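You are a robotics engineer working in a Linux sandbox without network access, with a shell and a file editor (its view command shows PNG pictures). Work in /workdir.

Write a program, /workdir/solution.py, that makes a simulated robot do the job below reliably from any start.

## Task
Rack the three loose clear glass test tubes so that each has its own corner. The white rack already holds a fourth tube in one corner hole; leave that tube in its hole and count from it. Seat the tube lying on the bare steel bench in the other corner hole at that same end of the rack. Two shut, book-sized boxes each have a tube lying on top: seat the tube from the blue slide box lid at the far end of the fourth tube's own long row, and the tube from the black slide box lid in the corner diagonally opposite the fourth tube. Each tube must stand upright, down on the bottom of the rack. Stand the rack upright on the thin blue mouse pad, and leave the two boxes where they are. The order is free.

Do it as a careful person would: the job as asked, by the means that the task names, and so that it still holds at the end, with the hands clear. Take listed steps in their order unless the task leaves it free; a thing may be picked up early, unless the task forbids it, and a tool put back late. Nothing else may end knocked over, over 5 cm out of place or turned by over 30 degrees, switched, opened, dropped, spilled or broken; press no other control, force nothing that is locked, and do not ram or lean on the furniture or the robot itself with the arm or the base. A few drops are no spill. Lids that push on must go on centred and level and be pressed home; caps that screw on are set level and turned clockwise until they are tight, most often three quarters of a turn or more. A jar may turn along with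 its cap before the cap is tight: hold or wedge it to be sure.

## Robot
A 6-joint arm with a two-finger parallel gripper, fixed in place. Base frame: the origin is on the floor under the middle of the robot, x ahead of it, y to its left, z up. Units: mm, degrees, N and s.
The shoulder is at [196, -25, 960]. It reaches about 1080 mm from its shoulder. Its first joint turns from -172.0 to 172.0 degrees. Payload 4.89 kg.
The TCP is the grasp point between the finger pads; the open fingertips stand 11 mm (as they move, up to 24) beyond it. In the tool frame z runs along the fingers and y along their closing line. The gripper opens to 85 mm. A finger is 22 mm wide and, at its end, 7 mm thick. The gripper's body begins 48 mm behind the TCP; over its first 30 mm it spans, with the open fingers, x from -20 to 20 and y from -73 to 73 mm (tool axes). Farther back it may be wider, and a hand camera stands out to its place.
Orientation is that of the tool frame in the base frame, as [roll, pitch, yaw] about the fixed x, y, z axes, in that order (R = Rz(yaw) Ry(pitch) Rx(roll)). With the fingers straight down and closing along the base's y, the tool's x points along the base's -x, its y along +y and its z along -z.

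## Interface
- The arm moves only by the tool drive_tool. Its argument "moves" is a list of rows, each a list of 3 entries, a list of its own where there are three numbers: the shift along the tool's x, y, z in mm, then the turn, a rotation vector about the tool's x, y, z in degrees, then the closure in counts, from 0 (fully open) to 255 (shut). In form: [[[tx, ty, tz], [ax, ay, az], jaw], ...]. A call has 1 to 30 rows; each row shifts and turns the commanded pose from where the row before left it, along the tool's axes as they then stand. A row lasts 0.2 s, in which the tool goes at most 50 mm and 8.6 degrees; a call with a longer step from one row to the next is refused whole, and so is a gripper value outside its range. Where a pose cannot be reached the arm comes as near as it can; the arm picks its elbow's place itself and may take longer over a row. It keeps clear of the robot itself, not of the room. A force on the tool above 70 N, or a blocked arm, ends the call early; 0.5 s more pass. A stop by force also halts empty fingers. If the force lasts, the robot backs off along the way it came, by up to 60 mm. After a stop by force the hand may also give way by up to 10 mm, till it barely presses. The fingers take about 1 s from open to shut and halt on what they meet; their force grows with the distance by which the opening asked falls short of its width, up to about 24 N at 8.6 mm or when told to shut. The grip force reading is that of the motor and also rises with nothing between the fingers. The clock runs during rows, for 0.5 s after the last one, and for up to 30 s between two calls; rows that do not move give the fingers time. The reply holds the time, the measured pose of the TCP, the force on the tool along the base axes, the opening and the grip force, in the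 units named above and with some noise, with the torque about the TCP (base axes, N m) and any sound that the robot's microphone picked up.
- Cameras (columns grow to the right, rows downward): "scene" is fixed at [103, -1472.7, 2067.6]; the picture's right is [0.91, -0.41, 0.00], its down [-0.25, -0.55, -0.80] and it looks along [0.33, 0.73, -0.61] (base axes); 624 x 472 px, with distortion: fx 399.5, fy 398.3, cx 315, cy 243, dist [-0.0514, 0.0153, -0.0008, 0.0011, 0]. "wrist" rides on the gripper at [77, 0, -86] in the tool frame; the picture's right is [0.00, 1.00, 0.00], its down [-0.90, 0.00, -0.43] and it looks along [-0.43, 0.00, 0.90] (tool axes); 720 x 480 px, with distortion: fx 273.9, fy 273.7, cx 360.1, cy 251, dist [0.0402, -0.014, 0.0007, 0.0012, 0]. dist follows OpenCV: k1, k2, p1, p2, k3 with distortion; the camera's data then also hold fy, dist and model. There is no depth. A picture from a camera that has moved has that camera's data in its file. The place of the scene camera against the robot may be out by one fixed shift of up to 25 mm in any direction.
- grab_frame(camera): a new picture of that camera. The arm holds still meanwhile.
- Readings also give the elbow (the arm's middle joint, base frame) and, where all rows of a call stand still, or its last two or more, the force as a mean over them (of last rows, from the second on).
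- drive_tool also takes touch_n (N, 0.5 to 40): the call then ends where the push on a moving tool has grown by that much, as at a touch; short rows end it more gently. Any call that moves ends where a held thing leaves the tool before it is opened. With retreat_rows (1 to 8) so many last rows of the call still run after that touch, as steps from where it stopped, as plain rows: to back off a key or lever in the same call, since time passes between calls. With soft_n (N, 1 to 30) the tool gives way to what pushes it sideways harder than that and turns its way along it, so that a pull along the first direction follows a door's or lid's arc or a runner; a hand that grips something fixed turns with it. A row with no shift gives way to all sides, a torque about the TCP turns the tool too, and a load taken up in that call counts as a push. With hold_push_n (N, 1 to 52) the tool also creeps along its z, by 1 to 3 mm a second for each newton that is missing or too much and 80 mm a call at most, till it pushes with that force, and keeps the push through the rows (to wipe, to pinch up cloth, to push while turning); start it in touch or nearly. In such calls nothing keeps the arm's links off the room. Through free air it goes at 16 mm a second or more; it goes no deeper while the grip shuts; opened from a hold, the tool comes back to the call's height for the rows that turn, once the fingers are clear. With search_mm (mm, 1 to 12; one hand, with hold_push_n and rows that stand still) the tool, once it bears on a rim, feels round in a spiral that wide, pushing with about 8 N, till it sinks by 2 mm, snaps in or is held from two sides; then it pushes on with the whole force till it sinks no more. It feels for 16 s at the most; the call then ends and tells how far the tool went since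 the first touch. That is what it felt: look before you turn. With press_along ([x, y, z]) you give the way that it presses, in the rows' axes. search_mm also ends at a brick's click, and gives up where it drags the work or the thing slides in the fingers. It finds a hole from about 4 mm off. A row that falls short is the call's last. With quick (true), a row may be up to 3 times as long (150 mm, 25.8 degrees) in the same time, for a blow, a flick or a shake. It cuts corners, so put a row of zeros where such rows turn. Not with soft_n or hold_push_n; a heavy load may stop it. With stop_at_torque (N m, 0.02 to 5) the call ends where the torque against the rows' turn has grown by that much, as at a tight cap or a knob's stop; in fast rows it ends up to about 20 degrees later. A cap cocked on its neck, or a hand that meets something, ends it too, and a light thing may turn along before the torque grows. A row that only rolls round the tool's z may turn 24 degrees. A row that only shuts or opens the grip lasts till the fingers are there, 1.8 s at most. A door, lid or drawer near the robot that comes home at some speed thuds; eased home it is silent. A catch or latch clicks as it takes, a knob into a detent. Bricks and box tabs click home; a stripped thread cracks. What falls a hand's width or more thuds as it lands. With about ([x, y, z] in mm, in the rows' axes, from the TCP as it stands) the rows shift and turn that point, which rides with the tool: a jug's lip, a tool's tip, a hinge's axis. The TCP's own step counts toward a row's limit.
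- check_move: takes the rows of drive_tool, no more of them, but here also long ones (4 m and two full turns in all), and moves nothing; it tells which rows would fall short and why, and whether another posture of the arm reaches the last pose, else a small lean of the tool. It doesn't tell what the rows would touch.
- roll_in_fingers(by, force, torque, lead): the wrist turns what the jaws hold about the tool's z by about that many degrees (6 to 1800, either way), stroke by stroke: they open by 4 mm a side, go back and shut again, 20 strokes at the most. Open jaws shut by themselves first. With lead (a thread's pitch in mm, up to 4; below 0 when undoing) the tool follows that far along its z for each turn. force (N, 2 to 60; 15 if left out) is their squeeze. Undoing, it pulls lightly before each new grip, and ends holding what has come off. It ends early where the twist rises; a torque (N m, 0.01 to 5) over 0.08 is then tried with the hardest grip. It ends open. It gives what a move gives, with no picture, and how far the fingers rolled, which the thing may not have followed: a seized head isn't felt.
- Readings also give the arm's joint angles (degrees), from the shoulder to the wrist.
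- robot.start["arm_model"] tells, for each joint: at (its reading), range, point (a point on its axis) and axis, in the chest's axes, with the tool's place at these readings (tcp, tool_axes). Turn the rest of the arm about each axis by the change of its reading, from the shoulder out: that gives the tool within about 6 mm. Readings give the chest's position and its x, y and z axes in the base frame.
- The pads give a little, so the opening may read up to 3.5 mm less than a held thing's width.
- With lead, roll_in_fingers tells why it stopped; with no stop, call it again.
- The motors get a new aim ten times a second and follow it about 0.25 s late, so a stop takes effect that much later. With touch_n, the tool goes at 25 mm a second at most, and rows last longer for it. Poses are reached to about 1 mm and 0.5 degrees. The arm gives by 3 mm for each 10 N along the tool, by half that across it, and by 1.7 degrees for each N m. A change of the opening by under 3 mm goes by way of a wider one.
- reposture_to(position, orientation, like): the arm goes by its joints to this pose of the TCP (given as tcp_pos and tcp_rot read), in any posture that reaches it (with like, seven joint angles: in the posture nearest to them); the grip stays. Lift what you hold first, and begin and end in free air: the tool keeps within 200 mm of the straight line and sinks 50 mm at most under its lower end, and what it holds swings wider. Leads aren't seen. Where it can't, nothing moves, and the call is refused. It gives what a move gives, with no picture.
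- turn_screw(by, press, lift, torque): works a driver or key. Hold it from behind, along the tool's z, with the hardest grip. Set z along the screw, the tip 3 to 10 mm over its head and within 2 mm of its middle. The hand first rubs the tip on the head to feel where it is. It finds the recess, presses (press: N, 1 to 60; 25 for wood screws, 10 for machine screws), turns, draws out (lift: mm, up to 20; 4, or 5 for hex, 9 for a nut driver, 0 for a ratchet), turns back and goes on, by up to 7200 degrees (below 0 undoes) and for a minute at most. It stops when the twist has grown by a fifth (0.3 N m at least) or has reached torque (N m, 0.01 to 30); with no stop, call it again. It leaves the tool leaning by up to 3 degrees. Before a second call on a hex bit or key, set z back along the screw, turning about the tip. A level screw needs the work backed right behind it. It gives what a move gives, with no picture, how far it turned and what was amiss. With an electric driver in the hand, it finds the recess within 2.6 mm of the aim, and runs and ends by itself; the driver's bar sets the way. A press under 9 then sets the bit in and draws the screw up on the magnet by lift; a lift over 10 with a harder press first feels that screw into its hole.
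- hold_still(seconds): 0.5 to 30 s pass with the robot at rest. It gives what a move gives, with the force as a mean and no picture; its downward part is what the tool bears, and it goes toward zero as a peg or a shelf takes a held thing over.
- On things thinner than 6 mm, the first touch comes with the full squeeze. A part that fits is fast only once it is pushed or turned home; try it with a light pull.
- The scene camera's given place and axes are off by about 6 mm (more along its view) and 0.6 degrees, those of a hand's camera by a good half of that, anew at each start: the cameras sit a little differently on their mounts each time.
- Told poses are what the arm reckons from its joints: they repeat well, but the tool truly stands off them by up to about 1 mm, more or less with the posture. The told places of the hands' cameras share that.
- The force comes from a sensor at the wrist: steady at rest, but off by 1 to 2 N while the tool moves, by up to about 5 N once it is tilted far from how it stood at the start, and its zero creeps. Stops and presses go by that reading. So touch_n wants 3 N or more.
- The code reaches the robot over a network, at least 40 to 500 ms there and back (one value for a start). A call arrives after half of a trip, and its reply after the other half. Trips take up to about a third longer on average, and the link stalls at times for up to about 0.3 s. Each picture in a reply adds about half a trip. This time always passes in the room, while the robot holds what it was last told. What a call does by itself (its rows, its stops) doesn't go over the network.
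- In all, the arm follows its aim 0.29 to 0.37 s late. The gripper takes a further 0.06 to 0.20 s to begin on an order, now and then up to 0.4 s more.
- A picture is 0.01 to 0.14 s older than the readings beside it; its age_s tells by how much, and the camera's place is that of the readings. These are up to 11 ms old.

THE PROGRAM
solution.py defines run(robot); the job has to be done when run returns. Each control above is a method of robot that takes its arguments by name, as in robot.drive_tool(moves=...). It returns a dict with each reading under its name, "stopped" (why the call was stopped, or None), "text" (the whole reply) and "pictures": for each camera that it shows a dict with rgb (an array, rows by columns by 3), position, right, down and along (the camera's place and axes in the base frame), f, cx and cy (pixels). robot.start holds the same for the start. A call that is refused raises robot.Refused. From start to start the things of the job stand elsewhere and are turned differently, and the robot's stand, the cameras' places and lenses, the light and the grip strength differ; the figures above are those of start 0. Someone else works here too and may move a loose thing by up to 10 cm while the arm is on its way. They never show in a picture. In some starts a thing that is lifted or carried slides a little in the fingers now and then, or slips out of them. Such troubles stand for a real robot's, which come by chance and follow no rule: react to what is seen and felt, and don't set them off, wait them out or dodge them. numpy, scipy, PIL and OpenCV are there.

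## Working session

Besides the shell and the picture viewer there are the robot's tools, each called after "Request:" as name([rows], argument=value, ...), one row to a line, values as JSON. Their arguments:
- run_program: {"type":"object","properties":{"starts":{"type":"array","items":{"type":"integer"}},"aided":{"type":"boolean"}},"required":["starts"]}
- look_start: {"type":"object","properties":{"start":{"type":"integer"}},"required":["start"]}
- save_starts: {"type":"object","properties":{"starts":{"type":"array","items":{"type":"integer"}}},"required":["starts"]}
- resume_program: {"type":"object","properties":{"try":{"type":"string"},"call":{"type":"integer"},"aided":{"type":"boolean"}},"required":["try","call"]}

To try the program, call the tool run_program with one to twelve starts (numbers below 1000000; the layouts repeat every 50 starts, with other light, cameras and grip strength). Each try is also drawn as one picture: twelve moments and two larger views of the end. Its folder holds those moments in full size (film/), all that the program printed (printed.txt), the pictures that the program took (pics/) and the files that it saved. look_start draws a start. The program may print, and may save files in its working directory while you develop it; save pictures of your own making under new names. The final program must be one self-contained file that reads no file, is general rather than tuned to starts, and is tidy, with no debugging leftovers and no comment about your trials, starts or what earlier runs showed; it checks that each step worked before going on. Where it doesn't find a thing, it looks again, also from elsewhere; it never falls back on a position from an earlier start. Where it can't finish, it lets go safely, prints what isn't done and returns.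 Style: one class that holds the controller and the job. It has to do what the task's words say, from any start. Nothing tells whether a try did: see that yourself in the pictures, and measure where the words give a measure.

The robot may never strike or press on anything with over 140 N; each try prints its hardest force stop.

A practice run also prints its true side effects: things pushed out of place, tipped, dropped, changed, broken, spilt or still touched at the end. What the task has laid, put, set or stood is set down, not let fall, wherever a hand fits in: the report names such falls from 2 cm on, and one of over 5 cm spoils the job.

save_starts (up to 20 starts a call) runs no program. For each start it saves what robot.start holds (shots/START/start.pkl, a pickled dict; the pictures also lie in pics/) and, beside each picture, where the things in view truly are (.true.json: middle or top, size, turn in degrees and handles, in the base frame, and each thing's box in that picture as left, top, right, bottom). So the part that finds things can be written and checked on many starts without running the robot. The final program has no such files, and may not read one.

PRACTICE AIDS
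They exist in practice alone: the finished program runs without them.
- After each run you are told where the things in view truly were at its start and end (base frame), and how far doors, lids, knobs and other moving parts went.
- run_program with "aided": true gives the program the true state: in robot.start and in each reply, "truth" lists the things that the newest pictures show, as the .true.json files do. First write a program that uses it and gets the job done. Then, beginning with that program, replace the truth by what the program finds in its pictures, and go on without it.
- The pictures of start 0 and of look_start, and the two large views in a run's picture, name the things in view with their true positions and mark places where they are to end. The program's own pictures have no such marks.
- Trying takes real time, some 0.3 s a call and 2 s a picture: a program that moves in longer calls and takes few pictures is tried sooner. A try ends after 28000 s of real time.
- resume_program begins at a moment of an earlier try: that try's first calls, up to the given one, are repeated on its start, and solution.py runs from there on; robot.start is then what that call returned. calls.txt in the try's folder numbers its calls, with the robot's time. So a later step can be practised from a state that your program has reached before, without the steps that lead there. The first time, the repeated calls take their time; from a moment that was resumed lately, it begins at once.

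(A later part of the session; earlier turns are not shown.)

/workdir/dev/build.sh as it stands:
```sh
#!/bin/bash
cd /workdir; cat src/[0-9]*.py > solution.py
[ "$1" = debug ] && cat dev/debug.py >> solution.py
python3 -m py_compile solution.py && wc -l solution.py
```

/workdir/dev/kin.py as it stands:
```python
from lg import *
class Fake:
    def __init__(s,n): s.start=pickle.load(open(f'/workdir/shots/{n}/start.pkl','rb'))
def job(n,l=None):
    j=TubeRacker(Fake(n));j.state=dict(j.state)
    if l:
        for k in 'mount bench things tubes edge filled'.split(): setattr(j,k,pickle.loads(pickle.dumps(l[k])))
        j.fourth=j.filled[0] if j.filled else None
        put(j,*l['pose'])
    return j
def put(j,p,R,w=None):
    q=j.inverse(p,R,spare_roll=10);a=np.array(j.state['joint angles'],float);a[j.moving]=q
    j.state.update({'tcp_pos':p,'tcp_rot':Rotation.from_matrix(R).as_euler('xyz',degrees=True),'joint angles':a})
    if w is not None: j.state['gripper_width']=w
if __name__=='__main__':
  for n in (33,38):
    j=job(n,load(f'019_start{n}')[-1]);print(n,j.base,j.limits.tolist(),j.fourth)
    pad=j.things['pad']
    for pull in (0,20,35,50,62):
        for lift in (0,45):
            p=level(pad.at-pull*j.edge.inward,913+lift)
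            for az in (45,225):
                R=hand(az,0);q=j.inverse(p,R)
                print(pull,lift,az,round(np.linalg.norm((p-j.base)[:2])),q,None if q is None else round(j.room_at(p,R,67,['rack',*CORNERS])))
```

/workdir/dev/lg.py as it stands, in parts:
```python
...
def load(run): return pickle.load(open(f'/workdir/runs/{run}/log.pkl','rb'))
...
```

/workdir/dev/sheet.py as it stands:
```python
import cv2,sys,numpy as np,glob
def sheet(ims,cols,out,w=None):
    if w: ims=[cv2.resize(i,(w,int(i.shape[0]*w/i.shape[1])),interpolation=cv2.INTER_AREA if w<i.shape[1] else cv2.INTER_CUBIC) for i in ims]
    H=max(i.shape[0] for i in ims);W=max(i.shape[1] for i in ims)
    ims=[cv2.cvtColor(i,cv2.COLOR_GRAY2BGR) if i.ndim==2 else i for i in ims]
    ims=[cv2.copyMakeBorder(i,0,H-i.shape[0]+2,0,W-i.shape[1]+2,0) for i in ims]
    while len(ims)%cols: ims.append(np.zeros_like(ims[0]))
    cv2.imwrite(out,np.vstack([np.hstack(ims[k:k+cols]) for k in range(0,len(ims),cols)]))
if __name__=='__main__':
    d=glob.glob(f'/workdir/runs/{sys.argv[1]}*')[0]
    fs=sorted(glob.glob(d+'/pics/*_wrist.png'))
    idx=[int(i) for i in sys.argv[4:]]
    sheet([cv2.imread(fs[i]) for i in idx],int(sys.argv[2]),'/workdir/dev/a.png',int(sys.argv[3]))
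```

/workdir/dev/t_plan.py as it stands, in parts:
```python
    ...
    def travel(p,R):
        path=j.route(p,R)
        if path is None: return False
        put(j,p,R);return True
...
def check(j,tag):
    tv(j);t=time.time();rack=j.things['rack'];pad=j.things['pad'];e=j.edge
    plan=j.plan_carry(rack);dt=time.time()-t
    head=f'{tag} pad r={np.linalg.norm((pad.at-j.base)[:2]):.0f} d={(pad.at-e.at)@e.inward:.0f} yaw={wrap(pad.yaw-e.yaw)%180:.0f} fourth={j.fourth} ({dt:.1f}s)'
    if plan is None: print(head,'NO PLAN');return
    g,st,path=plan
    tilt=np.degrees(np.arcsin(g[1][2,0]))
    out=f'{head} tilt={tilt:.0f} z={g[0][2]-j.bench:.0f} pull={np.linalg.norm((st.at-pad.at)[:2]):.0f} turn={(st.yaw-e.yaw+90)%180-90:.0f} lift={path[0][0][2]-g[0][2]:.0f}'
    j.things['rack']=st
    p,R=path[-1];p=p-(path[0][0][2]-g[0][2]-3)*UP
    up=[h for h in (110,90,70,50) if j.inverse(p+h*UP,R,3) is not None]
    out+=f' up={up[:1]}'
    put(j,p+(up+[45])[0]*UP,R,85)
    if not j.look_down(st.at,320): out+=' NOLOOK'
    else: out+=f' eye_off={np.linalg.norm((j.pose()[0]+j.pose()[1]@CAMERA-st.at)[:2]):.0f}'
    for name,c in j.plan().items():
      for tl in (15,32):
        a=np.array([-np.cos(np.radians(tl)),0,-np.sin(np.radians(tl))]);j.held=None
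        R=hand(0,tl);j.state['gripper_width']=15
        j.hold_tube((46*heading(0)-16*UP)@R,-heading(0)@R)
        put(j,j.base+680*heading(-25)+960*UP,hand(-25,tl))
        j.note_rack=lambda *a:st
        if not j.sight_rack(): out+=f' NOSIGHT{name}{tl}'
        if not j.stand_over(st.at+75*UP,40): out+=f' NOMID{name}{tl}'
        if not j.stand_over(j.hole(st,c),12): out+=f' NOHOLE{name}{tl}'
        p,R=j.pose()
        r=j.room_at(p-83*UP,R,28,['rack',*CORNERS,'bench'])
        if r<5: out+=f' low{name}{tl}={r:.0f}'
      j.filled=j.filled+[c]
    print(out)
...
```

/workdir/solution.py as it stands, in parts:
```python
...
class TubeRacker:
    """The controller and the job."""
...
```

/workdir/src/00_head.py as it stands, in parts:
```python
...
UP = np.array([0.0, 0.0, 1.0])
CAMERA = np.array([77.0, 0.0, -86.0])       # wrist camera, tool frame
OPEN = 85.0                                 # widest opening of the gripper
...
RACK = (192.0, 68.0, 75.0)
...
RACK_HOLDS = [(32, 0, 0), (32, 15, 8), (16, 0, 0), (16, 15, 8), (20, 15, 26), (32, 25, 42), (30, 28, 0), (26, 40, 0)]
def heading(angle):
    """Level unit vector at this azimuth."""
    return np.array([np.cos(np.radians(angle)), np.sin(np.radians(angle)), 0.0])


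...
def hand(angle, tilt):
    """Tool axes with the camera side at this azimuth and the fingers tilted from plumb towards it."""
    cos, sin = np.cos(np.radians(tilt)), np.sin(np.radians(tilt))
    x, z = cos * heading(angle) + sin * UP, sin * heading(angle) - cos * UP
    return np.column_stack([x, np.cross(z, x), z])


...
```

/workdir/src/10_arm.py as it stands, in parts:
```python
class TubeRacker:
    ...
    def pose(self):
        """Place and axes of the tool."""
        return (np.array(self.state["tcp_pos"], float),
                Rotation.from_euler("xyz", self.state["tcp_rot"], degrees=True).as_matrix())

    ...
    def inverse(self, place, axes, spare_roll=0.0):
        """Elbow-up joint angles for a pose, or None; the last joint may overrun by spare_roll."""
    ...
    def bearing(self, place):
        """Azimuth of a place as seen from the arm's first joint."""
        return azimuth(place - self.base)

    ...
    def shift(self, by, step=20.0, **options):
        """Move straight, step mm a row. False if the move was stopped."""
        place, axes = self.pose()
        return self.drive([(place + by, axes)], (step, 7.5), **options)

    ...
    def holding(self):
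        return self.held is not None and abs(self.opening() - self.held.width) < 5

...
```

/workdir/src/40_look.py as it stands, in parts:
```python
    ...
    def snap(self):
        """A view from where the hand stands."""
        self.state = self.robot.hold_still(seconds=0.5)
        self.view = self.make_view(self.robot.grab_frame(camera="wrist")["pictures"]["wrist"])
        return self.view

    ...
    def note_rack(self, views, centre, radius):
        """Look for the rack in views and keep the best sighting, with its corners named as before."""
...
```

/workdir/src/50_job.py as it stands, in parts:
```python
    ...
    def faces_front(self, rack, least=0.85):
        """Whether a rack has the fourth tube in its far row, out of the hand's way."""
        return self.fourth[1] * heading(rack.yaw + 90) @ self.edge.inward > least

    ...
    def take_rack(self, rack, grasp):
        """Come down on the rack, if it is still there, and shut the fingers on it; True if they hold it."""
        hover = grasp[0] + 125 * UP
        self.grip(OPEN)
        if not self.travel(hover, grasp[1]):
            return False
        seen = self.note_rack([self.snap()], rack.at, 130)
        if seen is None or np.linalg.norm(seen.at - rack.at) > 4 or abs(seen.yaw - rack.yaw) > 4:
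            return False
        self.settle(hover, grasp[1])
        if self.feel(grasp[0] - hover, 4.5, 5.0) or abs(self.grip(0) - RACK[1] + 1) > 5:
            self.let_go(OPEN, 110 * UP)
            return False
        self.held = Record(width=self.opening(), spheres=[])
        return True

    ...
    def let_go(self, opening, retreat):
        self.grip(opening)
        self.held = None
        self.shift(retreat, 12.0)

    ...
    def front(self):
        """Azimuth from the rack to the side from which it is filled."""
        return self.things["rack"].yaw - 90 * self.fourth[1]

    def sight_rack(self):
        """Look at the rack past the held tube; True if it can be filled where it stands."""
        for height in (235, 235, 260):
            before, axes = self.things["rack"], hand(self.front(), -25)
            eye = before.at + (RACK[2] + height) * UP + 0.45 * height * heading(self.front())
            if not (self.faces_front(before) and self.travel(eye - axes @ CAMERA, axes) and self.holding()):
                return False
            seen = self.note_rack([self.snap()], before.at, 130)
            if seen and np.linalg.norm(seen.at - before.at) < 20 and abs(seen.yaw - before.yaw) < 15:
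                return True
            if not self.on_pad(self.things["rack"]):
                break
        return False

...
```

```bash
cd /workdir && python3 - <<'EOF'
p='src/50_job.py';s=open(p).read()
s=s.replace('''                break
        self.let_go(OPEN, 110 * UP)

    def set_down''','''                break
        self.let_go(OPEN, 45 * UP)
        self.shift(65 * UP - 32 * heading(self.bearing(self.pose()[0])))

    def set_down''')
open(p,'w').write(s)
p='dev/t_plan.py';s=open(p).read()
s=s.replace('''    up=[h for h in (110,90,70,50) if j.inverse(p+h*UP,R,3) is not None]
    out+=f' up={up[:1]}'
    put(j,p+(up+[45])[0]*UP,R,85)
''','''    p=p+110*UP-32*heading(j.bearing(p))
    if j.inverse(p,R,10) is None: out+=' NORETREAT';p=p-20*heading(j.bearing(p))
    put(j,p,R,85)
''')
open(p,'w').write(s)
EOF
cd dev; python3 t_plan.py
```

```text
33+0 pad r=929 d=369 yaw=180 fourth=(-1, -1) (0.1s) tilt=0 z=60 pull=52 turn=-0 lift=45 eye_off=0
33+0 pad r=929 d=369 yaw=180 fourth=(1, -1) (0.1s) tilt=0 z=60 pull=52 turn=-0 lift=45 eye_off=0
33+25 pad r=954 d=369 yaw=180 fourth=(-1, -1) (1.9s) tilt=15 z=72 pull=68 turn=-0 lift=45 eye_off=0
33+25 pad r=954 d=369 yaw=180 fourth=(1, -1) (1.3s) tilt=15 z=76 pull=68 turn=-0 lift=45 eye_off=0
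33+50 pad r=978 d=369 yaw=180 fourth=(-1, -1) (5.7s) NO PLAN
33+50 pad r=978 d=369 yaw=180 fourth=(1, -1) (4.9s) tilt=28 z=62 pull=28 turn=-26 lift=45 eye_off=0 NOSIGHTbench15 NOSIGHTbench32 NOSIGHTblue15 NOSIGHTblue32 NOSIGHTblack15 NOSIGHTblack32
33+70 pad r=998 d=369 yaw=180 fourth=(-1, -1) (5.5s) NO PLAN
33+70 pad r=998 d=369 yaw=180 fourth=(1, -1) (5.6s) tilt=40 z=66 pull=28 turn=-26 lift=45 eye_off=30 NOSIGHTbench15 NOSIGHTbench32 NOSIGHTblue15 NOSIGHTblue32 NOSIGHTblack15 NOSIGHTblack32
38+0 pad r=911 d=348 yaw=98 fourth=(-1, -1) (0.1s) tilt=0 z=60 pull=28 turn=8 lift=45 eye_off=0
38+0 pad r=911 d=348 yaw=98 fourth=(1, -1) (0.1s) tilt=0 z=60 pull=28 turn=8 lift=45 eye_off=0
38+25 pad r=936 d=348 yaw=98 fourth=(-1, -1) (0.1s) tilt=0 z=60 pull=60 turn=8 lift=45 eye_off=0
38+25 pad r=936 d=348 yaw=98 fourth=(1, -1) (0.1s) tilt=0 z=60 pull=60 turn=8 lift=45 eye_off=0
38+50 pad r=961 d=348 yaw=98 fourth=(-1, -1) (0.1s) tilt=0 z=60 pull=84 turn=8 lift=45 eye_off=0
38+50 pad r=961 d=348 yaw=98 fourth=(1, -1) (0.1s) tilt=0 z=60 pull=84 turn=8 lift=45 eye_off=0
38+70 pad r=981 d=348 yaw=98 fourth=(-1, -1) (5.7s) tilt=28 z=62 pull=68 turn=17 lift=45 eye_off=0
38+70 pad r=981 d=348 yaw=98 fourth=(1, -1) (7.1s) tilt=40 z=66 pull=44 turn=-18 lift=45 eye_off=0 NOSIGHTbench15 NOSIGHTbench32 NOSIGHTblue15 NOSIGHTblue32 NOSIGHTblack15 NOSIGHTblack32
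```

```bash
cd /workdir && python3 - <<'EOF'
p='src/50_job.py';s=open(p).read()
old=s[s.index("    def sight_rack(self):"):s.index("            seen = self.note_rack([self.snap()], before.at, 130)")]
new='''    def sighting_pose(self, height, slant):
        """Pose in which the camera, that high over the rack, looks at it from the front past the held tube."""
        axes = hand(self.front(), -slant)
        out = height * np.tan(np.radians(slant - 1)) * heading(self.front())
        return self.things["rack"].at + (RACK[2] + height) * UP + out - axes @ CAMERA, axes

    def sight_rack(self):
        """Look at the rack with a tube in the hand; True if it can be filled where it stands."""
        for height in (235, 235, 260):
            before = self.things["rack"]
            if not (self.faces_front(before) and any(self.travel(*self.sighting_pose(height, slant))
                                                     for slant in (25, 35, 42)) and self.holding()):
                return False
'''
s=s.replace(old,new)
open(p,'w').write(s)
EOF
cd dev; python3 t_plan.py; cat > t_plan2.py <<'EOF'
from t_plan import *
import os
for n in range(30):
    runs=[r for r in sorted(glob.glob(f'/workdir/runs/01[0-3]_start{n}')) if os.path.exists(r+'/log.pkl')]
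    if not runs: continue
    L=load(os.path.basename(runs[-1]))
    l=next(l for l in L if l['filled'])
    j=job(n,l)
    check(j,n)
EOF
python3 t_plan2.py
```

```text
33+0 pad r=929 d=369 yaw=180 fourth=(-1, -1) (0.1s) tilt=0 z=60 pull=52 turn=-0 lift=45 eye_off=0
33+0 pad r=929 d=369 yaw=180 fourth=(1, -1) (0.1s) tilt=0 z=60 pull=52 turn=-0 lift=45 eye_off=0
33+25 pad r=954 d=369 yaw=180 fourth=(-1, -1) (2.0s) tilt=15 z=72 pull=68 turn=-0 lift=45 eye_off=0
33+25 pad r=954 d=369 yaw=180 fourth=(1, -1) (1.7s) tilt=15 z=76 pull=68 turn=-0 lift=45 eye_off=0
33+50 pad r=978 d=369 yaw=180 fourth=(-1, -1) (8.1s) NO PLAN
33+50 pad r=978 d=369 yaw=180 fourth=(1, -1) (5.6s) tilt=28 z=62 pull=28 turn=-26 lift=45 eye_off=0
33+70 pad r=998 d=369 yaw=180 fourth=(-1, -1) (6.3s) NO PLAN
33+70 pad r=998 d=369 yaw=180 fourth=(1, -1) (5.9s) tilt=40 z=66 pull=28 turn=-26 lift=45 eye_off=30
38+0 pad r=911 d=348 yaw=98 fourth=(-1, -1) (0.1s) tilt=0 z=60 pull=28 turn=8 lift=45 eye_off=0
38+0 pad r=911 d=348 yaw=98 fourth=(1, -1) (0.1s) tilt=0 z=60 pull=28 turn=8 lift=45 eye_off=0
38+25 pad r=936 d=348 yaw=98 fourth=(-1, -1) (0.1s) tilt=0 z=60 pull=60 turn=8 lift=45 eye_off=0
38+25 pad r=936 d=348 yaw=98 fourth=(1, -1) (0.1s) tilt=0 z=60 pull=60 turn=8 lift=45 eye_off=0
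38+50 pad r=961 d=348 yaw=98 fourth=(-1, -1) (0.2s) tilt=0 z=60 pull=84 turn=8 lift=45 eye_off=0
38+50 pad r=961 d=348 yaw=98 fourth=(1, -1) (0.2s) tilt=0 z=60 pull=84 turn=8 lift=45 eye_off=0
38+70 pad r=981 d=348 yaw=98 fourth=(-1, -1) (6.0s) tilt=28 z=62 pull=68 turn=17 lift=45 eye_off=0
38+70 pad r=981 d=348 yaw=98 fourth=(1, -1) (9.6s) tilt=40 z=66 pull=44 turn=-18 lift=45 eye_off=0
1 pad r=757 d=196 yaw=1 fourth=(-1, -1) (0.0s) tilt=0 z=60 pull=20 turn=1 lift=45 eye_off=0
8 pad r=857 d=232 yaw=4 fourth=(-1, -1) (0.0s) tilt=0 z=60 pull=20 turn=4 lift=45 eye_off=0
9 pad r=805 d=232 yaw=5 fourth=(-1, -1) (0.0s) tilt=0 z=60 pull=20 turn=5 lift=45 eye_off=0
10 pad r=786 d=218 yaw=94 fourth=(-1, -1) (0.0s) tilt=0 z=60 pull=20 turn=4 lift=45 eye_off=0
11 pad r=800 d=232 yaw=5 fourth=(-1, -1) (0.0s) tilt=0 z=60 pull=20 turn=5 lift=45 eye_off=0
12 pad r=841 d=278 yaw=90 fourth=(1, 1) (0.0s) tilt=0 z=60 pull=20 turn=0 lift=45 eye_off=0
13 pad r=848 d=228 yaw=5 fourth=(-1, -1) (0.0s) tilt=0 z=60 pull=20 turn=5 lift=45 eye_off=0
14 pad r=842 d=231 yaw=5 fourth=(-1, -1) (0.0s) tilt=0 z=60 pull=20 turn=5 lift=45 eye_off=0
15 pad r=888 d=274 yaw=1 fourth=(1, 1) (0.0s) tilt=0 z=60 pull=20 turn=1 lift=45 eye_off=0
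16 pad r=806 d=233 yaw=4 fourth=(-1, -1) (0.1s) tilt=0 z=60 pull=20 turn=4 lift=45 eye_off=0
17 pad r=851 d=239 yaw=86 fourth=(-1, -1) (0.1s) tilt=0 z=60 pull=20 turn=-4 lift=45 eye_off=0
18 pad r=798 d=228 yaw=5 fourth=(-1, -1) (0.0s) tilt=0 z=60 pull=20 turn=5 lift=45 eye_off=0
19 pad r=806 d=228 yaw=96 fourth=(-1, -1) (0.0s) tilt=0 z=60 pull=20 turn=6 lift=45 eye_off=0
20 pad r=741 d=230 yaw=5 fourth=(-1, -1) (0.0s) tilt=0 z=60 pull=20 turn=5 lift=45 eye_off=0
21 pad r=822 d=302 yaw=89 fourth=(-1, -1) (0.0s) tilt=0 z=60 pull=20 turn=-1 lift=45 eye_off=0
22 pad r=843 d=287 yaw=85 fourth=(1, 1) (0.0s) tilt=0 z=60 pull=20 turn=-5 lift=45 eye_off=0
23 pad r=854 d=227 yaw=5 fourth=(-1, -1) (0.1s) tilt=0 z=60 pull=20 turn=5 lift=45 eye_off=0
24 pad r=863 d=350 yaw=88 fourth=(-1, -1) (0.0s) tilt=0 z=60 pull=20 turn=-2 lift=45 eye_off=0
25 pad r=846 d=235 yaw=5 fourth=(-1, -1) (0.0s) tilt=0 z=60 pull=20 turn=5 lift=45 eye_off=0
26 pad r=845 d=234 yaw=2 fourth=(1, 1) (0.1s) tilt=0 z=60 pull=20 turn=2 lift=45 eye_off=0
27 pad r=846 d=229 yaw=4 fourth=(-1, -1) (0.0s) tilt=0 z=60 pull=20 turn=4 lift=45 eye_off=0
28 pad r=798 d=229 yaw=5 fourth=(1, 1) (0.1s) tilt=0 z=60 pull=20 turn=5 lift=45 eye_off=0
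29 pad r=809 d=233 yaw=91 fourth=(-1, -1) (0.0s) tilt=0 z=60 pull=20 turn=1 lift=45 eye_off=0
```

```bash
cd /workdir/dev && cat > t_plan3.py <<'EOF'
from t_plan import *
import lg
lg.RACK_HOLDS.append((26,40,-25))
for extra in (25,35,42,50,60):
    j=job(33,load(f'019_start33')[-1])
    for t in [*j.things.values(),*j.tubes.values(),j.edge]: t.at=t.at+extra*j.edge.inward
    check(j,f'33+{extra}')
EOF
python3 t_plan3.py; cd ..; dev/build.sh debug
```

```text
33+25 pad r=954 d=369 yaw=180 fourth=(-1, -1) (2.6s) tilt=15 z=72 pull=68 turn=-0 lift=45 eye_off=0
33+35 pad r=964 d=369 yaw=180 fourth=(-1, -1) (6.2s) tilt=40 z=66 pull=28 turn=26 lift=45 eye_off=0
33+42 pad r=971 d=369 yaw=180 fourth=(-1, -1) (7.5s) NO PLAN
33+50 pad r=978 d=369 yaw=180 fourth=(-1, -1) (6.7s) NO PLAN
33+60 pad r=988 d=369 yaw=180 fourth=(-1, -1) (6.8s) NO PLAN
1454 solution.py
```

Request:
run_program(starts=[33,38,24,8], aided=true)

```text
start 33: the program ran to its end; ended at 487 s after 215 calls; force stops 0; side effects: none; picture: runs/020_start33/film.png
truly, at the start (base frame, mm): test tube middle [514.0, -402.0, 858.0], turned 48.0 degrees; tube stand middle [1467.0, 163.0, 1210.0], turned -108.0 degrees; test tube middle [878.0, -249.0, 893.0], turned -139.0 degrees; rack top [560.0, -524.0, 854.0], turned 45.0 degrees; test tube middle [238.0, -808.0, 892.0], turned -19.0 degrees; rack top [537.0, -501.0, 854.0], turned 45.0 degrees; test tube rack middle [495.0, -566.0, 887.0], turned 45.0 degrees; mouse pad middle [792.0, -574.0, 851.0], turned -135.0 degrees; slide box lid middle [870.0, -205.0, 881.0], turned -135.0 degrees; slide box middle [870.0, -205.0, 864.0], turned -135.0 degrees
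truly, at the end (base frame, mm): test tube middle [694.0, -577.0, 931.0], turned -12.0 degrees; rack top [691.0, -577.0, 857.0], turned 45.0 degrees; tube stand middle [1467.0, 163.0, 1210.0], turned -108.0 degrees; test tube middle [819.0, -491.0, 932.0], turned 115.0 degrees; rack top [821.0, -494.0, 857.0], turned 45.0 degrees; test tube middle [795.0, -467.0, 932.0], turned 107.0 degrees; rack top [798.0, -471.0, 857.0], turned 45.0 degrees; test tube rack middle [756.0, -536.0, 890.0], turned 45.0 degrees; mouse pad middle [792.0, -574.0, 851.0], turned -135.0 degrees; test tube middle [715.0, -606.0, 932.0], turned -67.0 degrees; sample cup middle [622.0, -665.0, 868.0], turned -138.0 degrees
truly, parts that move: monitor screen turns from -5 (shut) to 21 (open) degrees: 9 at the start, 9 to 9 on the way, 9 at the end; monitor brighter button slides from 0 (shut) to 1 (open) mm: -0 at the start, -0 to -0 on the way, -0 at the end; monitor dimmer button slides from 0 (shut) to 1 (open) mm: -0 at the start, -0 to -0 on the way, -0 at the end; monitor auto adjust button slides from 0 (shut) to 1 (open) mm: -0 at the start, -0 to -0 on the way, -0 at the end; monitor power button slides from 0 (shut) to 1 (open) mm: -0 at the start, -0 to -0 on the way, -0 at the end; monitor menu button slides from 0 (shut) to 1 (open) mm: -0 at the start, -0 to -0 on the way, -0 at the end; lift clamp knob turns from 0 (shut) to 90 (open) degrees: 0 at the start, 0 to 0 on the way, 0 at the end; sample lift slides from 0 (shut) to 35 (open) mm: -0 at the start, -0 to -0 on the way, -0 at the end
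Done: the rack is on the pad, a tube in each corner.

start 38: the program ran to its end; ended at 541 s after 240 calls; force stops 0; side effects: none; picture: runs/020_start38/film.png
truly, at the start (base frame, mm): test tube middle [590.0, -318.0, 858.0], turned -138.0 degrees; rack top [529.0, -638.0, 854.0], turned -157.0 degrees; tube stand middle [1351.0, 159.0, 1210.0], turned -154.0 degrees; test tube middle [762.0, -289.0, 892.0], turned -39.0 degrees; rack top [378.0, -667.0, 854.0], turned -157.0 degrees; test tube middle [267.0, -772.0, 893.0], turned -54.0 degrees; rack top [390.0, -696.0, 854.0], turned -157.0 degrees; test tube rack middle [453.0, -653.0, 887.0], turned -157.0 degrees; mouse pad middle [747.0, -601.0, 851.0], turned 143.0 degrees; test tube middle [518.0, -603.0, 929.0], turned 91.0 degrees; sample cup middle [587.0, -700.0, 868.0], turned -138.0 degrees; sample cup middle [516.0, -757.0, 868.0], turned -121.0 degrees; sample cup middle [463.0, -831.0, 868.0], turned -144.0 degrees; slide box lid middle [234.0, -799.0, 881.0], turned -45.0 degrees; bottle cap middle [679.0, -778.0, 957.0], turned -143.0 degrees; slide box middle [234.0, -799.0, 864.0], turned -45.0 degrees
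truly, at the end (base frame, mm): test tube middle [661.0, -629.0, 931.0], turned 115.0 degrees; rack top [664.0, -634.0, 857.0], turned 52.0 degrees; tube stand middle [1351.0, 159.0, 1210.0], turned -154.0 degrees; test tube middle [778.0, -532.0, 932.0], turned 143.0 degrees; rack top [781.0, -534.0, 857.0], turned 52.0 degrees; test tube middle [750.0, -513.0, 931.0], turned 167.0 degrees; rack top [756.0, -515.0, 857.0], turned 52.0 degrees; test tube rack middle [723.0, -584.0, 890.0], turned 52.0 degrees; mouse pad middle [747.0, -601.0, 851.0], turned 143.0 degrees; test tube middle [691.0, -660.0, 932.0], turned -60.0 degrees; sample cup middle [587.0, -700.0, 868.0], turned -138.0 degrees
truly, parts that move: monitor screen turns from -5 (shut) to 21 (open) degrees: 9 at the start, 9 to 9 on the way, 9 at the end; monitor brighter button slides from 0 (shut) to 1 (open) mm: -0 at the start, -0 to -0 on the way, -0 at the end; monitor dimmer button slides from 0 (shut) to 1 (open) mm: -0 at the start, -0 to -0 on the way, -0 at the end; monitor auto adjust button slides from 0 (shut) to 1 (open) mm: -0 at the start, -0 to -0 on the way, -0 at the end; monitor power button slides from 0 (shut) to 1 (open) mm: -0 at the start, -0 to -0 on the way, -0 at the end; monitor menu button slides from 0 (shut) to 1 (open) mm: -0 at the start, -0 to -0 on the way, -0 at the end; dial turns from 0 (shut) to 355 (open) degrees: 0 at the start, 0 to 0 on the way, 0 at the end
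Done: the rack is on the pad, a tube in each corner.

start 24: the program ran to its end; ended at 471 s after 217 calls; force stops 0; side effects: none; picture: runs/020_start24/film.png
truly, at the start (base frame, mm): test tube middle [490.0, -332.0, 858.0], turned -157.0 degrees; rack top [436.0, -606.0, 854.0], turned 171.0 degrees; tube stand middle [1281.0, 253.0, 1210.0], turned -118.0 degrees; test tube middle [796.0, -179.0, 893.0], turned 106.0 degrees; rack top [292.0, -551.0, 854.0], turned 171.0 degrees; test tube middle [178.0, -737.0, 893.0], turned -109.0 degrees; rack top [287.0, -582.0, 854.0], turned 171.0 degrees; test tube rack middle [364.0, -578.0, 887.0], turned 171.0 degrees; mouse pad middle [709.0, -571.0, 851.0], turned 133.0 degrees; slide box lid middle [198.0, -764.0, 881.0], turned -45.0 degrees; slide box middle [198.0, -764.0, 864.0], turned -45.0 degrees; test tube middle [445.0, -570.0, 929.0], turned 59.0 degrees
truly, at the end (base frame, mm): test tube middle [625.0, -589.0, 931.0], turned 103.0 degrees; rack top [627.0, -595.0, 857.0], turned 43.0 degrees; tube stand middle [1281.0, 253.0, 1210.0], turned -118.0 degrees; test tube middle [759.0, -512.0, 932.0], turned 43.0 degrees; rack top [759.0, -516.0, 857.0], turned 43.0 degrees; test tube middle [741.0, -492.0, 932.0], turned -25.0 degrees; rack top [737.0, -492.0, 857.0], turned 43.0 degrees; test tube rack middle [693.0, -555.0, 890.0], turned 43.0 degrees; mouse pad middle [709.0, -571.0, 851.0], turned 133.0 degrees; test tube middle [650.0, -625.0, 932.0], turned -69.0 degrees; sample cup middle [552.0, -665.0, 868.0], turned -138.0 degrees; monitor power button middle [789.0, -611.0, 965.0], slid to -0.0 (shut 0.0, open 1.0); bottle cap middle [644.0, -742.0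, 957.0], turned -143.0 degrees; sample cup middle [481.0, -721.0, 868.0], turned -121.0 degrees
truly, parts that move: monitor screen turns from -5 (shut) to 21 (open) degrees: 9 at the start, 9 to 9 on the way, 9 at the end; monitor brighter button slides from 0 (shut) to 1 (open) mm: -0 at the start, -0 to -0 on the way, -0 at the end; monitor dimmer button slides from 0 (shut) to 1 (open) mm: -0 at the start, -0 to -0 on the way, -0 at the end; monitor auto adjust button slides from 0 (shut) to 1 (open) mm: -0 at the start, -0 to -0 on the way, -0 at the end; monitor menu button slides from 0 (shut) to 1 (open) mm: -0 at the start, -0 to -0 on the way, -0 at the end; monitor power button slides from 0 (shut) to 1 (open) mm: -0 at the start, -0 to -0 on the way, -0 at the end; lift clamp knob turns from 0 (shut) to 90 (open) degrees: 0 at the start, 0 to 0 on the way, 0 at the end; sample lift slides from 0 (shut) to 35 (open) mm: -0 at the start, -0 to -0 on the way, -0 at the end
Done: the rack is on the pad, a tube in each corner.

start 8: the program ran to its end; ended at 614 s after 257 calls; force stops 0; side effects: none; picture: runs/020_start8/film.png
truly, at the start (base frame, mm): test tube middle [603.0, -358.0, 858.0], turned -116.0 degrees; tube stand middle [1557.0, 92.0, 1210.0], turned -123.0 degrees; test tube middle [875.0, -293.0, 893.0], turned -77.0 degrees; rack top [411.0, -595.0, 854.0], turned 132.0 degrees; test tube middle [346.0, -827.0, 892.0], turned 165.0 degrees; rack top [388.0, -616.0, 854.0], turned 132.0 degrees; test tube rack middle [450.0, -662.0, 887.0], turned 132.0 degrees; mouse pad middle [770.0, -477.0, 851.0], turned -130.0 degrees
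truly, at the end (base frame, mm): test tube middle [690.0, -509.0, 931.0], turned 145.0 degrees; rack top [695.0, -511.0, 857.0], turned 50.0 degrees; tube stand middle [1557.0, 92.0, 1210.0], turned -123.0 degrees; test tube middle [817.0, -414.0, 932.0], turned 21.0 degrees; rack top [818.0, -417.0, 857.0], turned 50.0 degrees; test tube middle [788.0, -394.0, 932.0], turned 154.0 degrees; rack top [793.0, -397.0, 857.0], turned 50.0 degrees; test tube rack middle [757.0, -464.0, 890.0], turned 50.0 degrees; mouse pad middle [770.0, -477.0, 851.0], turned -130.0 degrees; test tube middle [723.0, -536.0, 932.0], turned -37.0 degrees
truly, parts that move: monitor brighter button slides from 0 (shut) to 1 (open) mm: -0 at the start, -0 to -0 on the way, -0 at the end; monitor dimmer button slides from 0 (shut) to 1 (open) mm: -0 at the start, -0 to -0 on the way, -0 at the end; monitor auto adjust button slides from 0 (shut) to 1 (open) mm: -0 at the start, -0 to -0 on the way, -0 at the end; monitor screen turns from -5 (shut) to 21 (open) degrees: 9 at the start, 9 to 9 on the way, 9 at the end; monitor power button slides from 0 (shut) to 1 (open) mm: -0 at the start, -0 to -0 on the way, -0 at the end; monitor menu button slides from 0 (shut) to 1 (open) mm: -0 at the start, -0 to -0 on the way, -0 at the end; dial turns from 0 (shut) to 355 (open) degrees: 0 at the start, 0 to 0 on the way, 0 at the end
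Done: the rack is on the pad, a tube in each corner.
```

```bash
cd /workdir && for s in 33 38 24 8; do echo == $s; grep -m1 -A16 "> move_rack" runs/020_start$s/trace.txt | grep -v plan_carry | cut -c1-170; grep -c "TRAVEL FAILED" runs/020_start$s/trace.txt; grep "STOP" runs/020_start$s/trace.txt | grep -v touch; done
```

```text
== 33
  > move_rack() t=124.0
    grip(85.00) 85.20 p=[476.8, -610.6, 1069.3] F=[-0.6, 0.5, 0.4] w=85.2
    note_rack((view15),[ 494.8 -565.4  850. ],130) -> {at=[ 495.3 -565.7  850. ] yaw=44.98 score=0.96}
    feel([   0.    0. -125.],4.50,5.00) False p=[494.4, -565.8, 909.2] F=[0.0, -0.3, 0.1] w=85.2
    grip(0) 67.30 p=[494.5, -565.8, 909.7] F=[0.4, 0.2, 3.0] w=67.3
    feel([ -0.  -0. -35.],2.50) False p=[755.6, -536.2, 921.4] F=[0.2, 0.3, 1.2] w=67.6
    STOP stopped in row 6: touch call59 w=67.6 
    feel([ -0.    -0.   -11.66],0.70) True p=[755.6, -535.6, 920.5] F=[0.0, -0.6, 0.1] w=67.6
    STOP stopped in row 8: touch call60 w=67.6 
    feel([-0.   -0.   -7.76],1.00,8.00) True p=[756.2, -535.6, 918.7] F=[-0.1, 0.9, 1.5] w=67.6
    grip(85.00) 85.20 p=[755.1, -535.5, 918.8] F=[0.2, 0.2, -0.1] w=85.2
  < move_rack None
  > inspect_rack() t=164.4
    note_rack((view16),[ 754.7 -535.8  853. ],130) -> {at=[ 755.5 -535.3  853. ] yaw=404.46 score=0.95}
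    standing_tubes(view16,{at=[ 755.5 -535.3  853. ] yaw=404.46 score=0.95}) -> [0.63 0.27 0.18 0.13]
  < inspect_rack {(-1, -1):0.63,(-1, 1):0.27,(1, -1):0.18,(1, 1):0.13}
0
== 38
  > move_rack() t=121.5
    grip(85.00) 85.10 p=[498.0, -639.6, 1068.3] F=[-0.6, 1.1, 0.4] w=85.1
    note_rack((view14),[ 452.8 -653.1  850.3],130) -> {at=[ 451.6 -653.1  850.3] yaw=22.50 score=0.94}
    feel([   0.    0. -125.],4.50,5.00) False p=[453.1, -652.9, 909.2] F=[1.0, 0.2, 0.2] w=85.1
    grip(0) 67.10 p=[453.1, -652.8, 909.7] F=[0.3, 0.9, 3.1] w=67.1
    feel([ -0.   -0.  -33.2],2.50) False p=[723.5, -584.9, 920.9] F=[0.5, 0.5, -0.9] w=67.1
    STOP stopped in row 17: touch call57 w=67.1 
    feel([ -0.    -0.   -10.86],0.70) True p=[722.4, -584.8, 912.4] F=[1.1, 0.8, 0.4] w=67.1
    grip(85.00) 85.10 p=[722.3, -584.9, 912.4] F=[1.2, 0.1, -0.3] w=85.1
  < move_rack None
  > inspect_rack() t=165.4
    note_rack((view15),[ 722.8 -583.9  853.3],130) -> {at=[ 721.8 -584.5  853.3] yaw=232.25 score=0.97}
    standing_tubes(view15,{at=[ 721.8 -584.5  853.3] yaw=232.25 score=0.97}) -> [0.19 0.2  0.29 0.6 ]
  < inspect_rack {(-1, -1):0.19,(-1, 1):0.20,(1, -1):0.29,(1, 1):0.60}
  grip(85.00) 85.10 p=[670.7, -577.5, 1070.5] F=[1.2, -0.5, 0.2] w=85.1
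  > find_tube(bench) t=172.0
0
== 24
  > move_rack() t=122.2
    grip(85.00) 85.30 p=[400.0, -615.3, 1068.4] F=[-0.8, 0.4, -0.2] w=85.3
    note_rack((view15),[ 362.8 -578.5  849.9],130) -> {at=[ 362.8 -578.5  849.9] yaw=170.61 score=0.93}
    feel([   0.    0. -125.],4.50,5.00) False p=[362.9, -577.6, 908.6] F=[-0.1, 0.3, 0.0] w=85.3
    grip(0) 67.30 p=[363.0, -577.6, 909.2] F=[0.2, 1.4, 5.6] w=67.3
    feel([ -0.   -0.  -33.5],2.50) False p=[693.6, -555.2, 920.7] F=[-0.6, 0.5, -0.6] w=67.3
    STOP stopped in row 17: touch call60 w=67.3 
    feel([ -0.    -0.   -11.12],0.70) True p=[693.9, -555.0, 912.1] F=[-0.5, 0.0, -0.6] w=67.3
    grip(85.00) 85.30 p=[693.9, -555.0, 912.1] F=[0.0, 0.3, 0.2] w=85.3
  < move_rack None
  > inspect_rack() t=165.4
    note_rack((view16),[ 693.3 -556.2  852.9],130) -> {at=[ 692.6 -555.4  852.9] yaw=403.13 score=0.97}
    standing_tubes(view16,{at=[ 692.6 -555.4  852.9] yaw=403.13 score=0.97}) -> [0.64 0.22 0.19 0.21]
  < inspect_rack {(-1, -1):0.64,(-1, 1):0.22,(1, -1):0.19,(1, 1):0.21}
  grip(85.00) 85.30 p=[643.2, -567.9, 1069.7] F=[-0.1, 0.2, 0.2] w=85.3
  > find_tube(bench) t=170.7
0
== 8
  > move_rack() t=141.3
    grip(85.00) 85.20 p=[493.3, -622.4, 1067.6] F=[-0.5, 1.1, 1.7] w=85.2
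    note_rack((view15),[ 450.3 -662.1  850.6],130) -> {at=[ 450.1 -662.1  850.6] yaw=131.45 score=0.95}
    feel([   0.    0. -125.],4.50,5.00) False p=[450.9, -662.2, 909.6] F=[-0.6, 0.0, 1.3] w=85.2
    grip(0) 67.20 p=[450.9, -662.1, 910.0] F=[-0.4, -0.1, 2.9] w=67.2
    feel([ -0.   -0.  -34.5],2.50) False p=[756.0, -465.1, 921.2] F=[-0.1, -0.5, 0.3] w=67.2
    STOP stopped in row 15: touch call60 w=67.2 
    feel([ -0.    -0.   -10.84],0.70) True p=[756.0, -464.9, 913.2] F=[0.7, -0.1, 1.5] w=67.2
    grip(85.00) 85.20 p=[756.0, -464.9, 913.2] F=[-0.2, 0.3, 0.7] w=85.2
  < move_rack None
  > inspect_rack() t=183.8
    note_rack((view16),[ 754.8 -464.1  853.6],130) -> {at=[ 757.2 -464.4  853.6] yaw=409.53 score=0.96}
    standing_tubes(view16,{at=[ 757.2 -464.4  853.6] yaw=409.53 score=0.96}) -> [0.53 0.19 0.22 0.19]
  < inspect_rack {(-1, -1):0.53,(-1, 1):0.19,(1, -1):0.22,(1, 1):0.19}
  grip(85.00) 85.20 p=[706.2, -481.4, 1070.7] F=[-0.6, -0.7, 0.1] w=85.2
  > find_tube(bench) t=189.8
0
```

View /workdir/runs/020_start33/film.png

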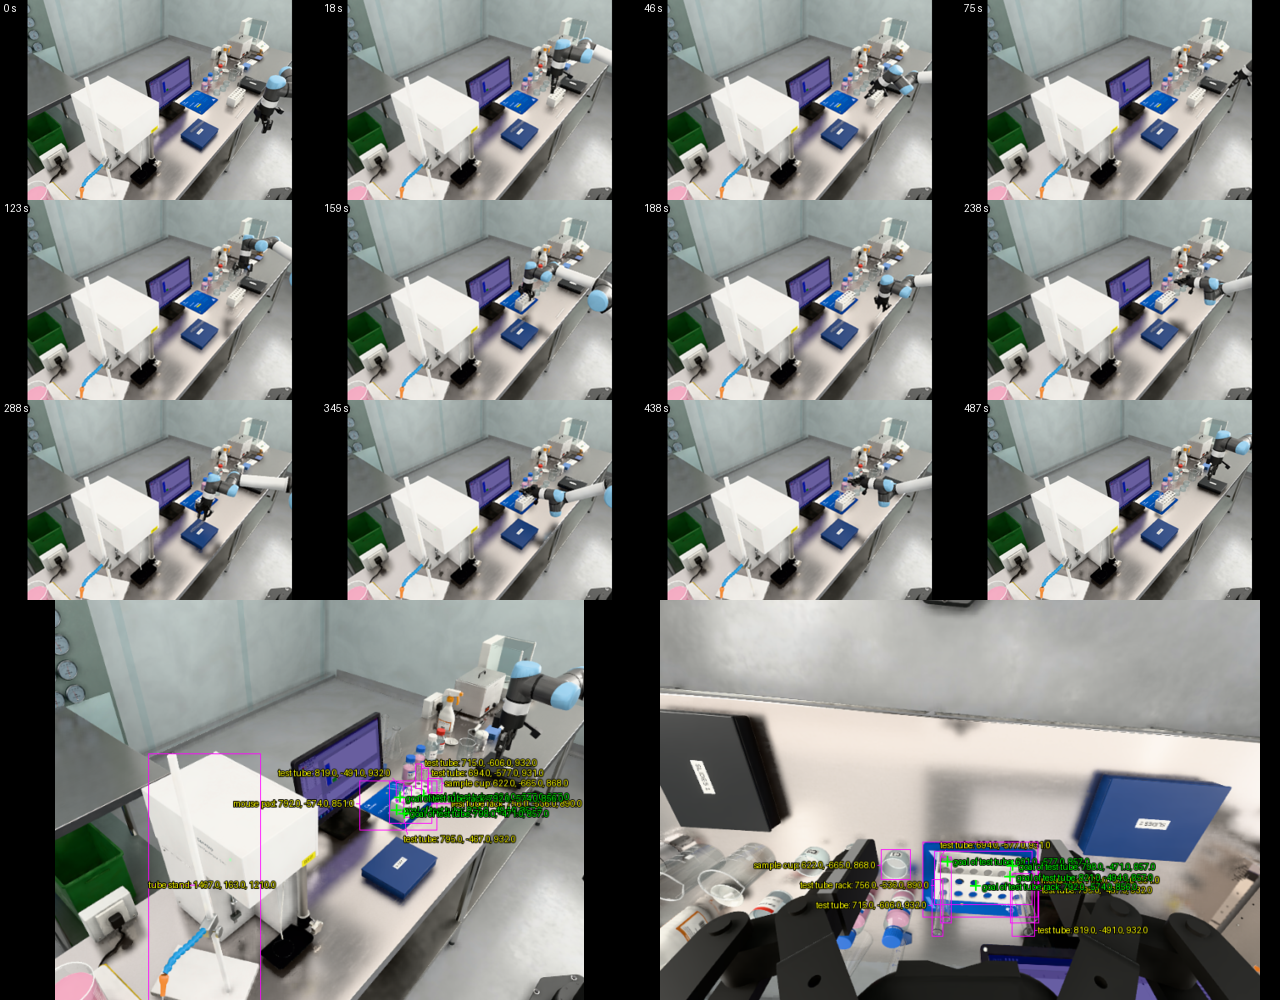

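```bash
cd /workdir && dev/build.sh debug && cat >> solution.py <<'EOF'

_rs=TubeRacker.rack_stands
def _rs2(self):
    far=self.things['pad'].at[0]>770
    RACK_HOLDS[:]=[(26,40,0)] if far else [(30,28,0)]
    return [s for s in _rs(self) if (s.yaw-self.edge.yaw+90)%180-90>(24 if far else 15)]
TubeRacker.rack_stands=_rs2
EOF
```

```text
1454 solution.py
```

Request:
run_program(starts=[33,38], aided=true)

```text
start 33: the program ran to its end; ended at 557 s after 244 calls; force stops 0; side effects: none; picture: runs/021_start33/film.png
truly, at the start (base frame, mm): test tube middle [514.0, -402.0, 858.0], turned 48.0 degrees; tube stand middle [1467.0, 163.0, 1210.0], turned -108.0 degrees; test tube middle [878.0, -249.0, 893.0], turned -139.0 degrees; rack top [560.0, -524.0, 854.0], turned 45.0 degrees; test tube middle [238.0, -808.0, 892.0], turned -19.0 degrees; rack top [537.0, -501.0, 854.0], turned 45.0 degrees; test tube rack middle [495.0, -566.0, 887.0], turned 45.0 degrees; mouse pad middle [792.0, -574.0, 851.0], turned -135.0 degrees; slide box lid middle [870.0, -205.0, 881.0], turned -135.0 degrees; slide box middle [870.0, -205.0, 864.0], turned -135.0 degrees
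truly, at the end (base frame, mm): test tube middle [725.0, -618.0, 932.0], turned 154.0 degrees; rack top [730.0, -620.0, 857.0], turned 70.0 degrees; tube stand middle [1467.0, 163.0, 1210.0], turned -108.0 degrees; test tube middle [809.0, -488.0, 932.0], turned 175.0 degrees; rack top [813.0, -489.0, 857.0], turned 70.0 degrees; test tube middle [778.0, -474.0, 932.0], turned 129.0 degrees; rack top [783.0, -478.0, 857.0], turned 70.0 degrees; test tube rack middle [771.0, -554.0, 890.0], turned 70.0 degrees; mouse pad middle [792.0, -574.0, 851.0], turned -135.0 degrees; test tube middle [764.0, -636.0, 932.0], turned -43.0 degrees
truly, parts that move: monitor screen turns from -5 (shut) to 21 (open) degrees: 9 at the start, 9 to 9 on the way, 9 at the end; monitor brighter button slides from 0 (shut) to 1 (open) mm: -0 at the start, -0 to -0 on the way, -0 at the end; monitor dimmer button slides from 0 (shut) to 1 (open) mm: -0 at the start, -0 to -0 on the way, -0 at the end; monitor auto adjust button slides from 0 (shut) to 1 (open) mm: -0 at the start, -0 to -0 on the way, -0 at the end; monitor power button slides from 0 (shut) to 1 (open) mm: -0 at the start, -0 to -0 on the way, -0 at the end; monitor menu button slides from 0 (shut) to 1 (open) mm: -0 at the start, -0 to -0 on the way, -0 at the end; lift clamp knob turns from 0 (shut) to 90 (open) degrees: 0 at the start, 0 to 0 on the way, 0 at the end; sample lift slides from 0 (shut) to 35 (open) mm: -0 at the start, -0 to -0 on the way, -0 at the end
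Done: the rack is on the pad, a tube in each corner.

start 38: the program ran to its end; ended at 557 s after 242 calls; force stops 0; side effects: none; picture: runs/021_start38/film.png
truly, at the start (base frame, mm): test tube middle [590.0, -318.0, 858.0], turned -138.0 degrees; rack top [529.0, -638.0, 854.0], turned -157.0 degrees; tube stand middle [1351.0, 159.0, 1210.0], turned -154.0 degrees; test tube middle [762.0, -289.0, 892.0], turned -39.0 degrees; rack top [378.0, -667.0, 854.0], turned -157.0 degrees; test tube middle [267.0, -772.0, 893.0], turned -54.0 degrees; rack top [390.0, -696.0, 854.0], turned -157.0 degrees; test tube rack middle [453.0, -653.0, 887.0], turned -157.0 degrees; mouse pad middle [747.0, -601.0, 851.0], turned 143.0 degrees; test tube middle [518.0, -603.0, 929.0], turned 91.0 degrees; sample cup middle [587.0, -700.0, 868.0], turned -138.0 degrees; sample cup middle [516.0, -757.0, 868.0], turned -121.0 degrees; sample cup middle [463.0, -831.0, 868.0], turned -144.0 degrees; slide box lid middle [234.0, -799.0, 881.0], turned -45.0 degrees; bottle cap middle [679.0, -778.0, 957.0], turned -143.0 degrees; slide box middle [234.0, -799.0, 864.0], turned -45.0 degrees
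truly, at the end (base frame, mm): test tube middle [673.0, -645.0, 932.0], turned 169.0 degrees; rack top [678.0, -647.0, 857.0], turned 62.0 degrees; tube stand middle [1351.0, 159.0, 1210.0], turned -154.0 degrees; test tube middle [774.0, -530.0, 932.0], turned -163.0 degrees; rack top [778.0, -529.0, 857.0], turned 62.0 degrees; test tube middle [744.0, -514.0, 931.0], turned -178.0 degrees; rack top [750.0, -514.0, 857.0], turned 62.0 degrees; test tube rack middle [728.0, -588.0, 890.0], turned 62.0 degrees; mouse pad middle [747.0, -601.0, 851.0], turned 143.0 degrees; test tube middle [710.0, -667.0, 932.0], turned -48.0 degrees
truly, parts that move: monitor screen turns from -5 (shut) to 21 (open) degrees: 9 at the start, 9 to 9 on the way, 9 at the end; monitor brighter button slides from 0 (shut) to 1 (open) mm: -0 at the start, -0 to -0 on the way, -0 at the end; monitor dimmer button slides from 0 (shut) to 1 (open) mm: -0 at the start, -0 to -0 on the way, -0 at the end; monitor auto adjust button slides from 0 (shut) to 1 (open) mm: -0 at the start, -0 to -0 on the way, -0 at the end; monitor power button slides from 0 (shut) to 1 (open) mm: -0 at the start, -0 to -0 on the way, -0 at the end; monitor menu button slides from 0 (shut) to 1 (open) mm: -0 at the start, -0 to -0 on the way, -0 at the end; lift clamp knob turns from 0 (shut) to 90 (open) degrees: 0 at the start, 0 to 0 on the way, 0 at the end; dial turns from 0 (shut) to 355 (open) degrees: 0 at the start, 0 to 0 on the way, 0 at the end
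Done: the rack is on the pad, a tube in each corner.
```

```bash
cd /workdir && dev/build.sh && grep -c "truth\|_say\|_rs2" solution.py; tail -5 solution.py; cp solution.py keep/final_v2.py; rm -rf keep/src_v2; cp -r src keep/src_v2
```

```text
1389 solution.py
0
        print("Not done: " + "; ".join(undone) if undone else "Done: the rack is on the pad, a tube in each corner.")


def run(robot):
    TubeRacker(robot).run()
```

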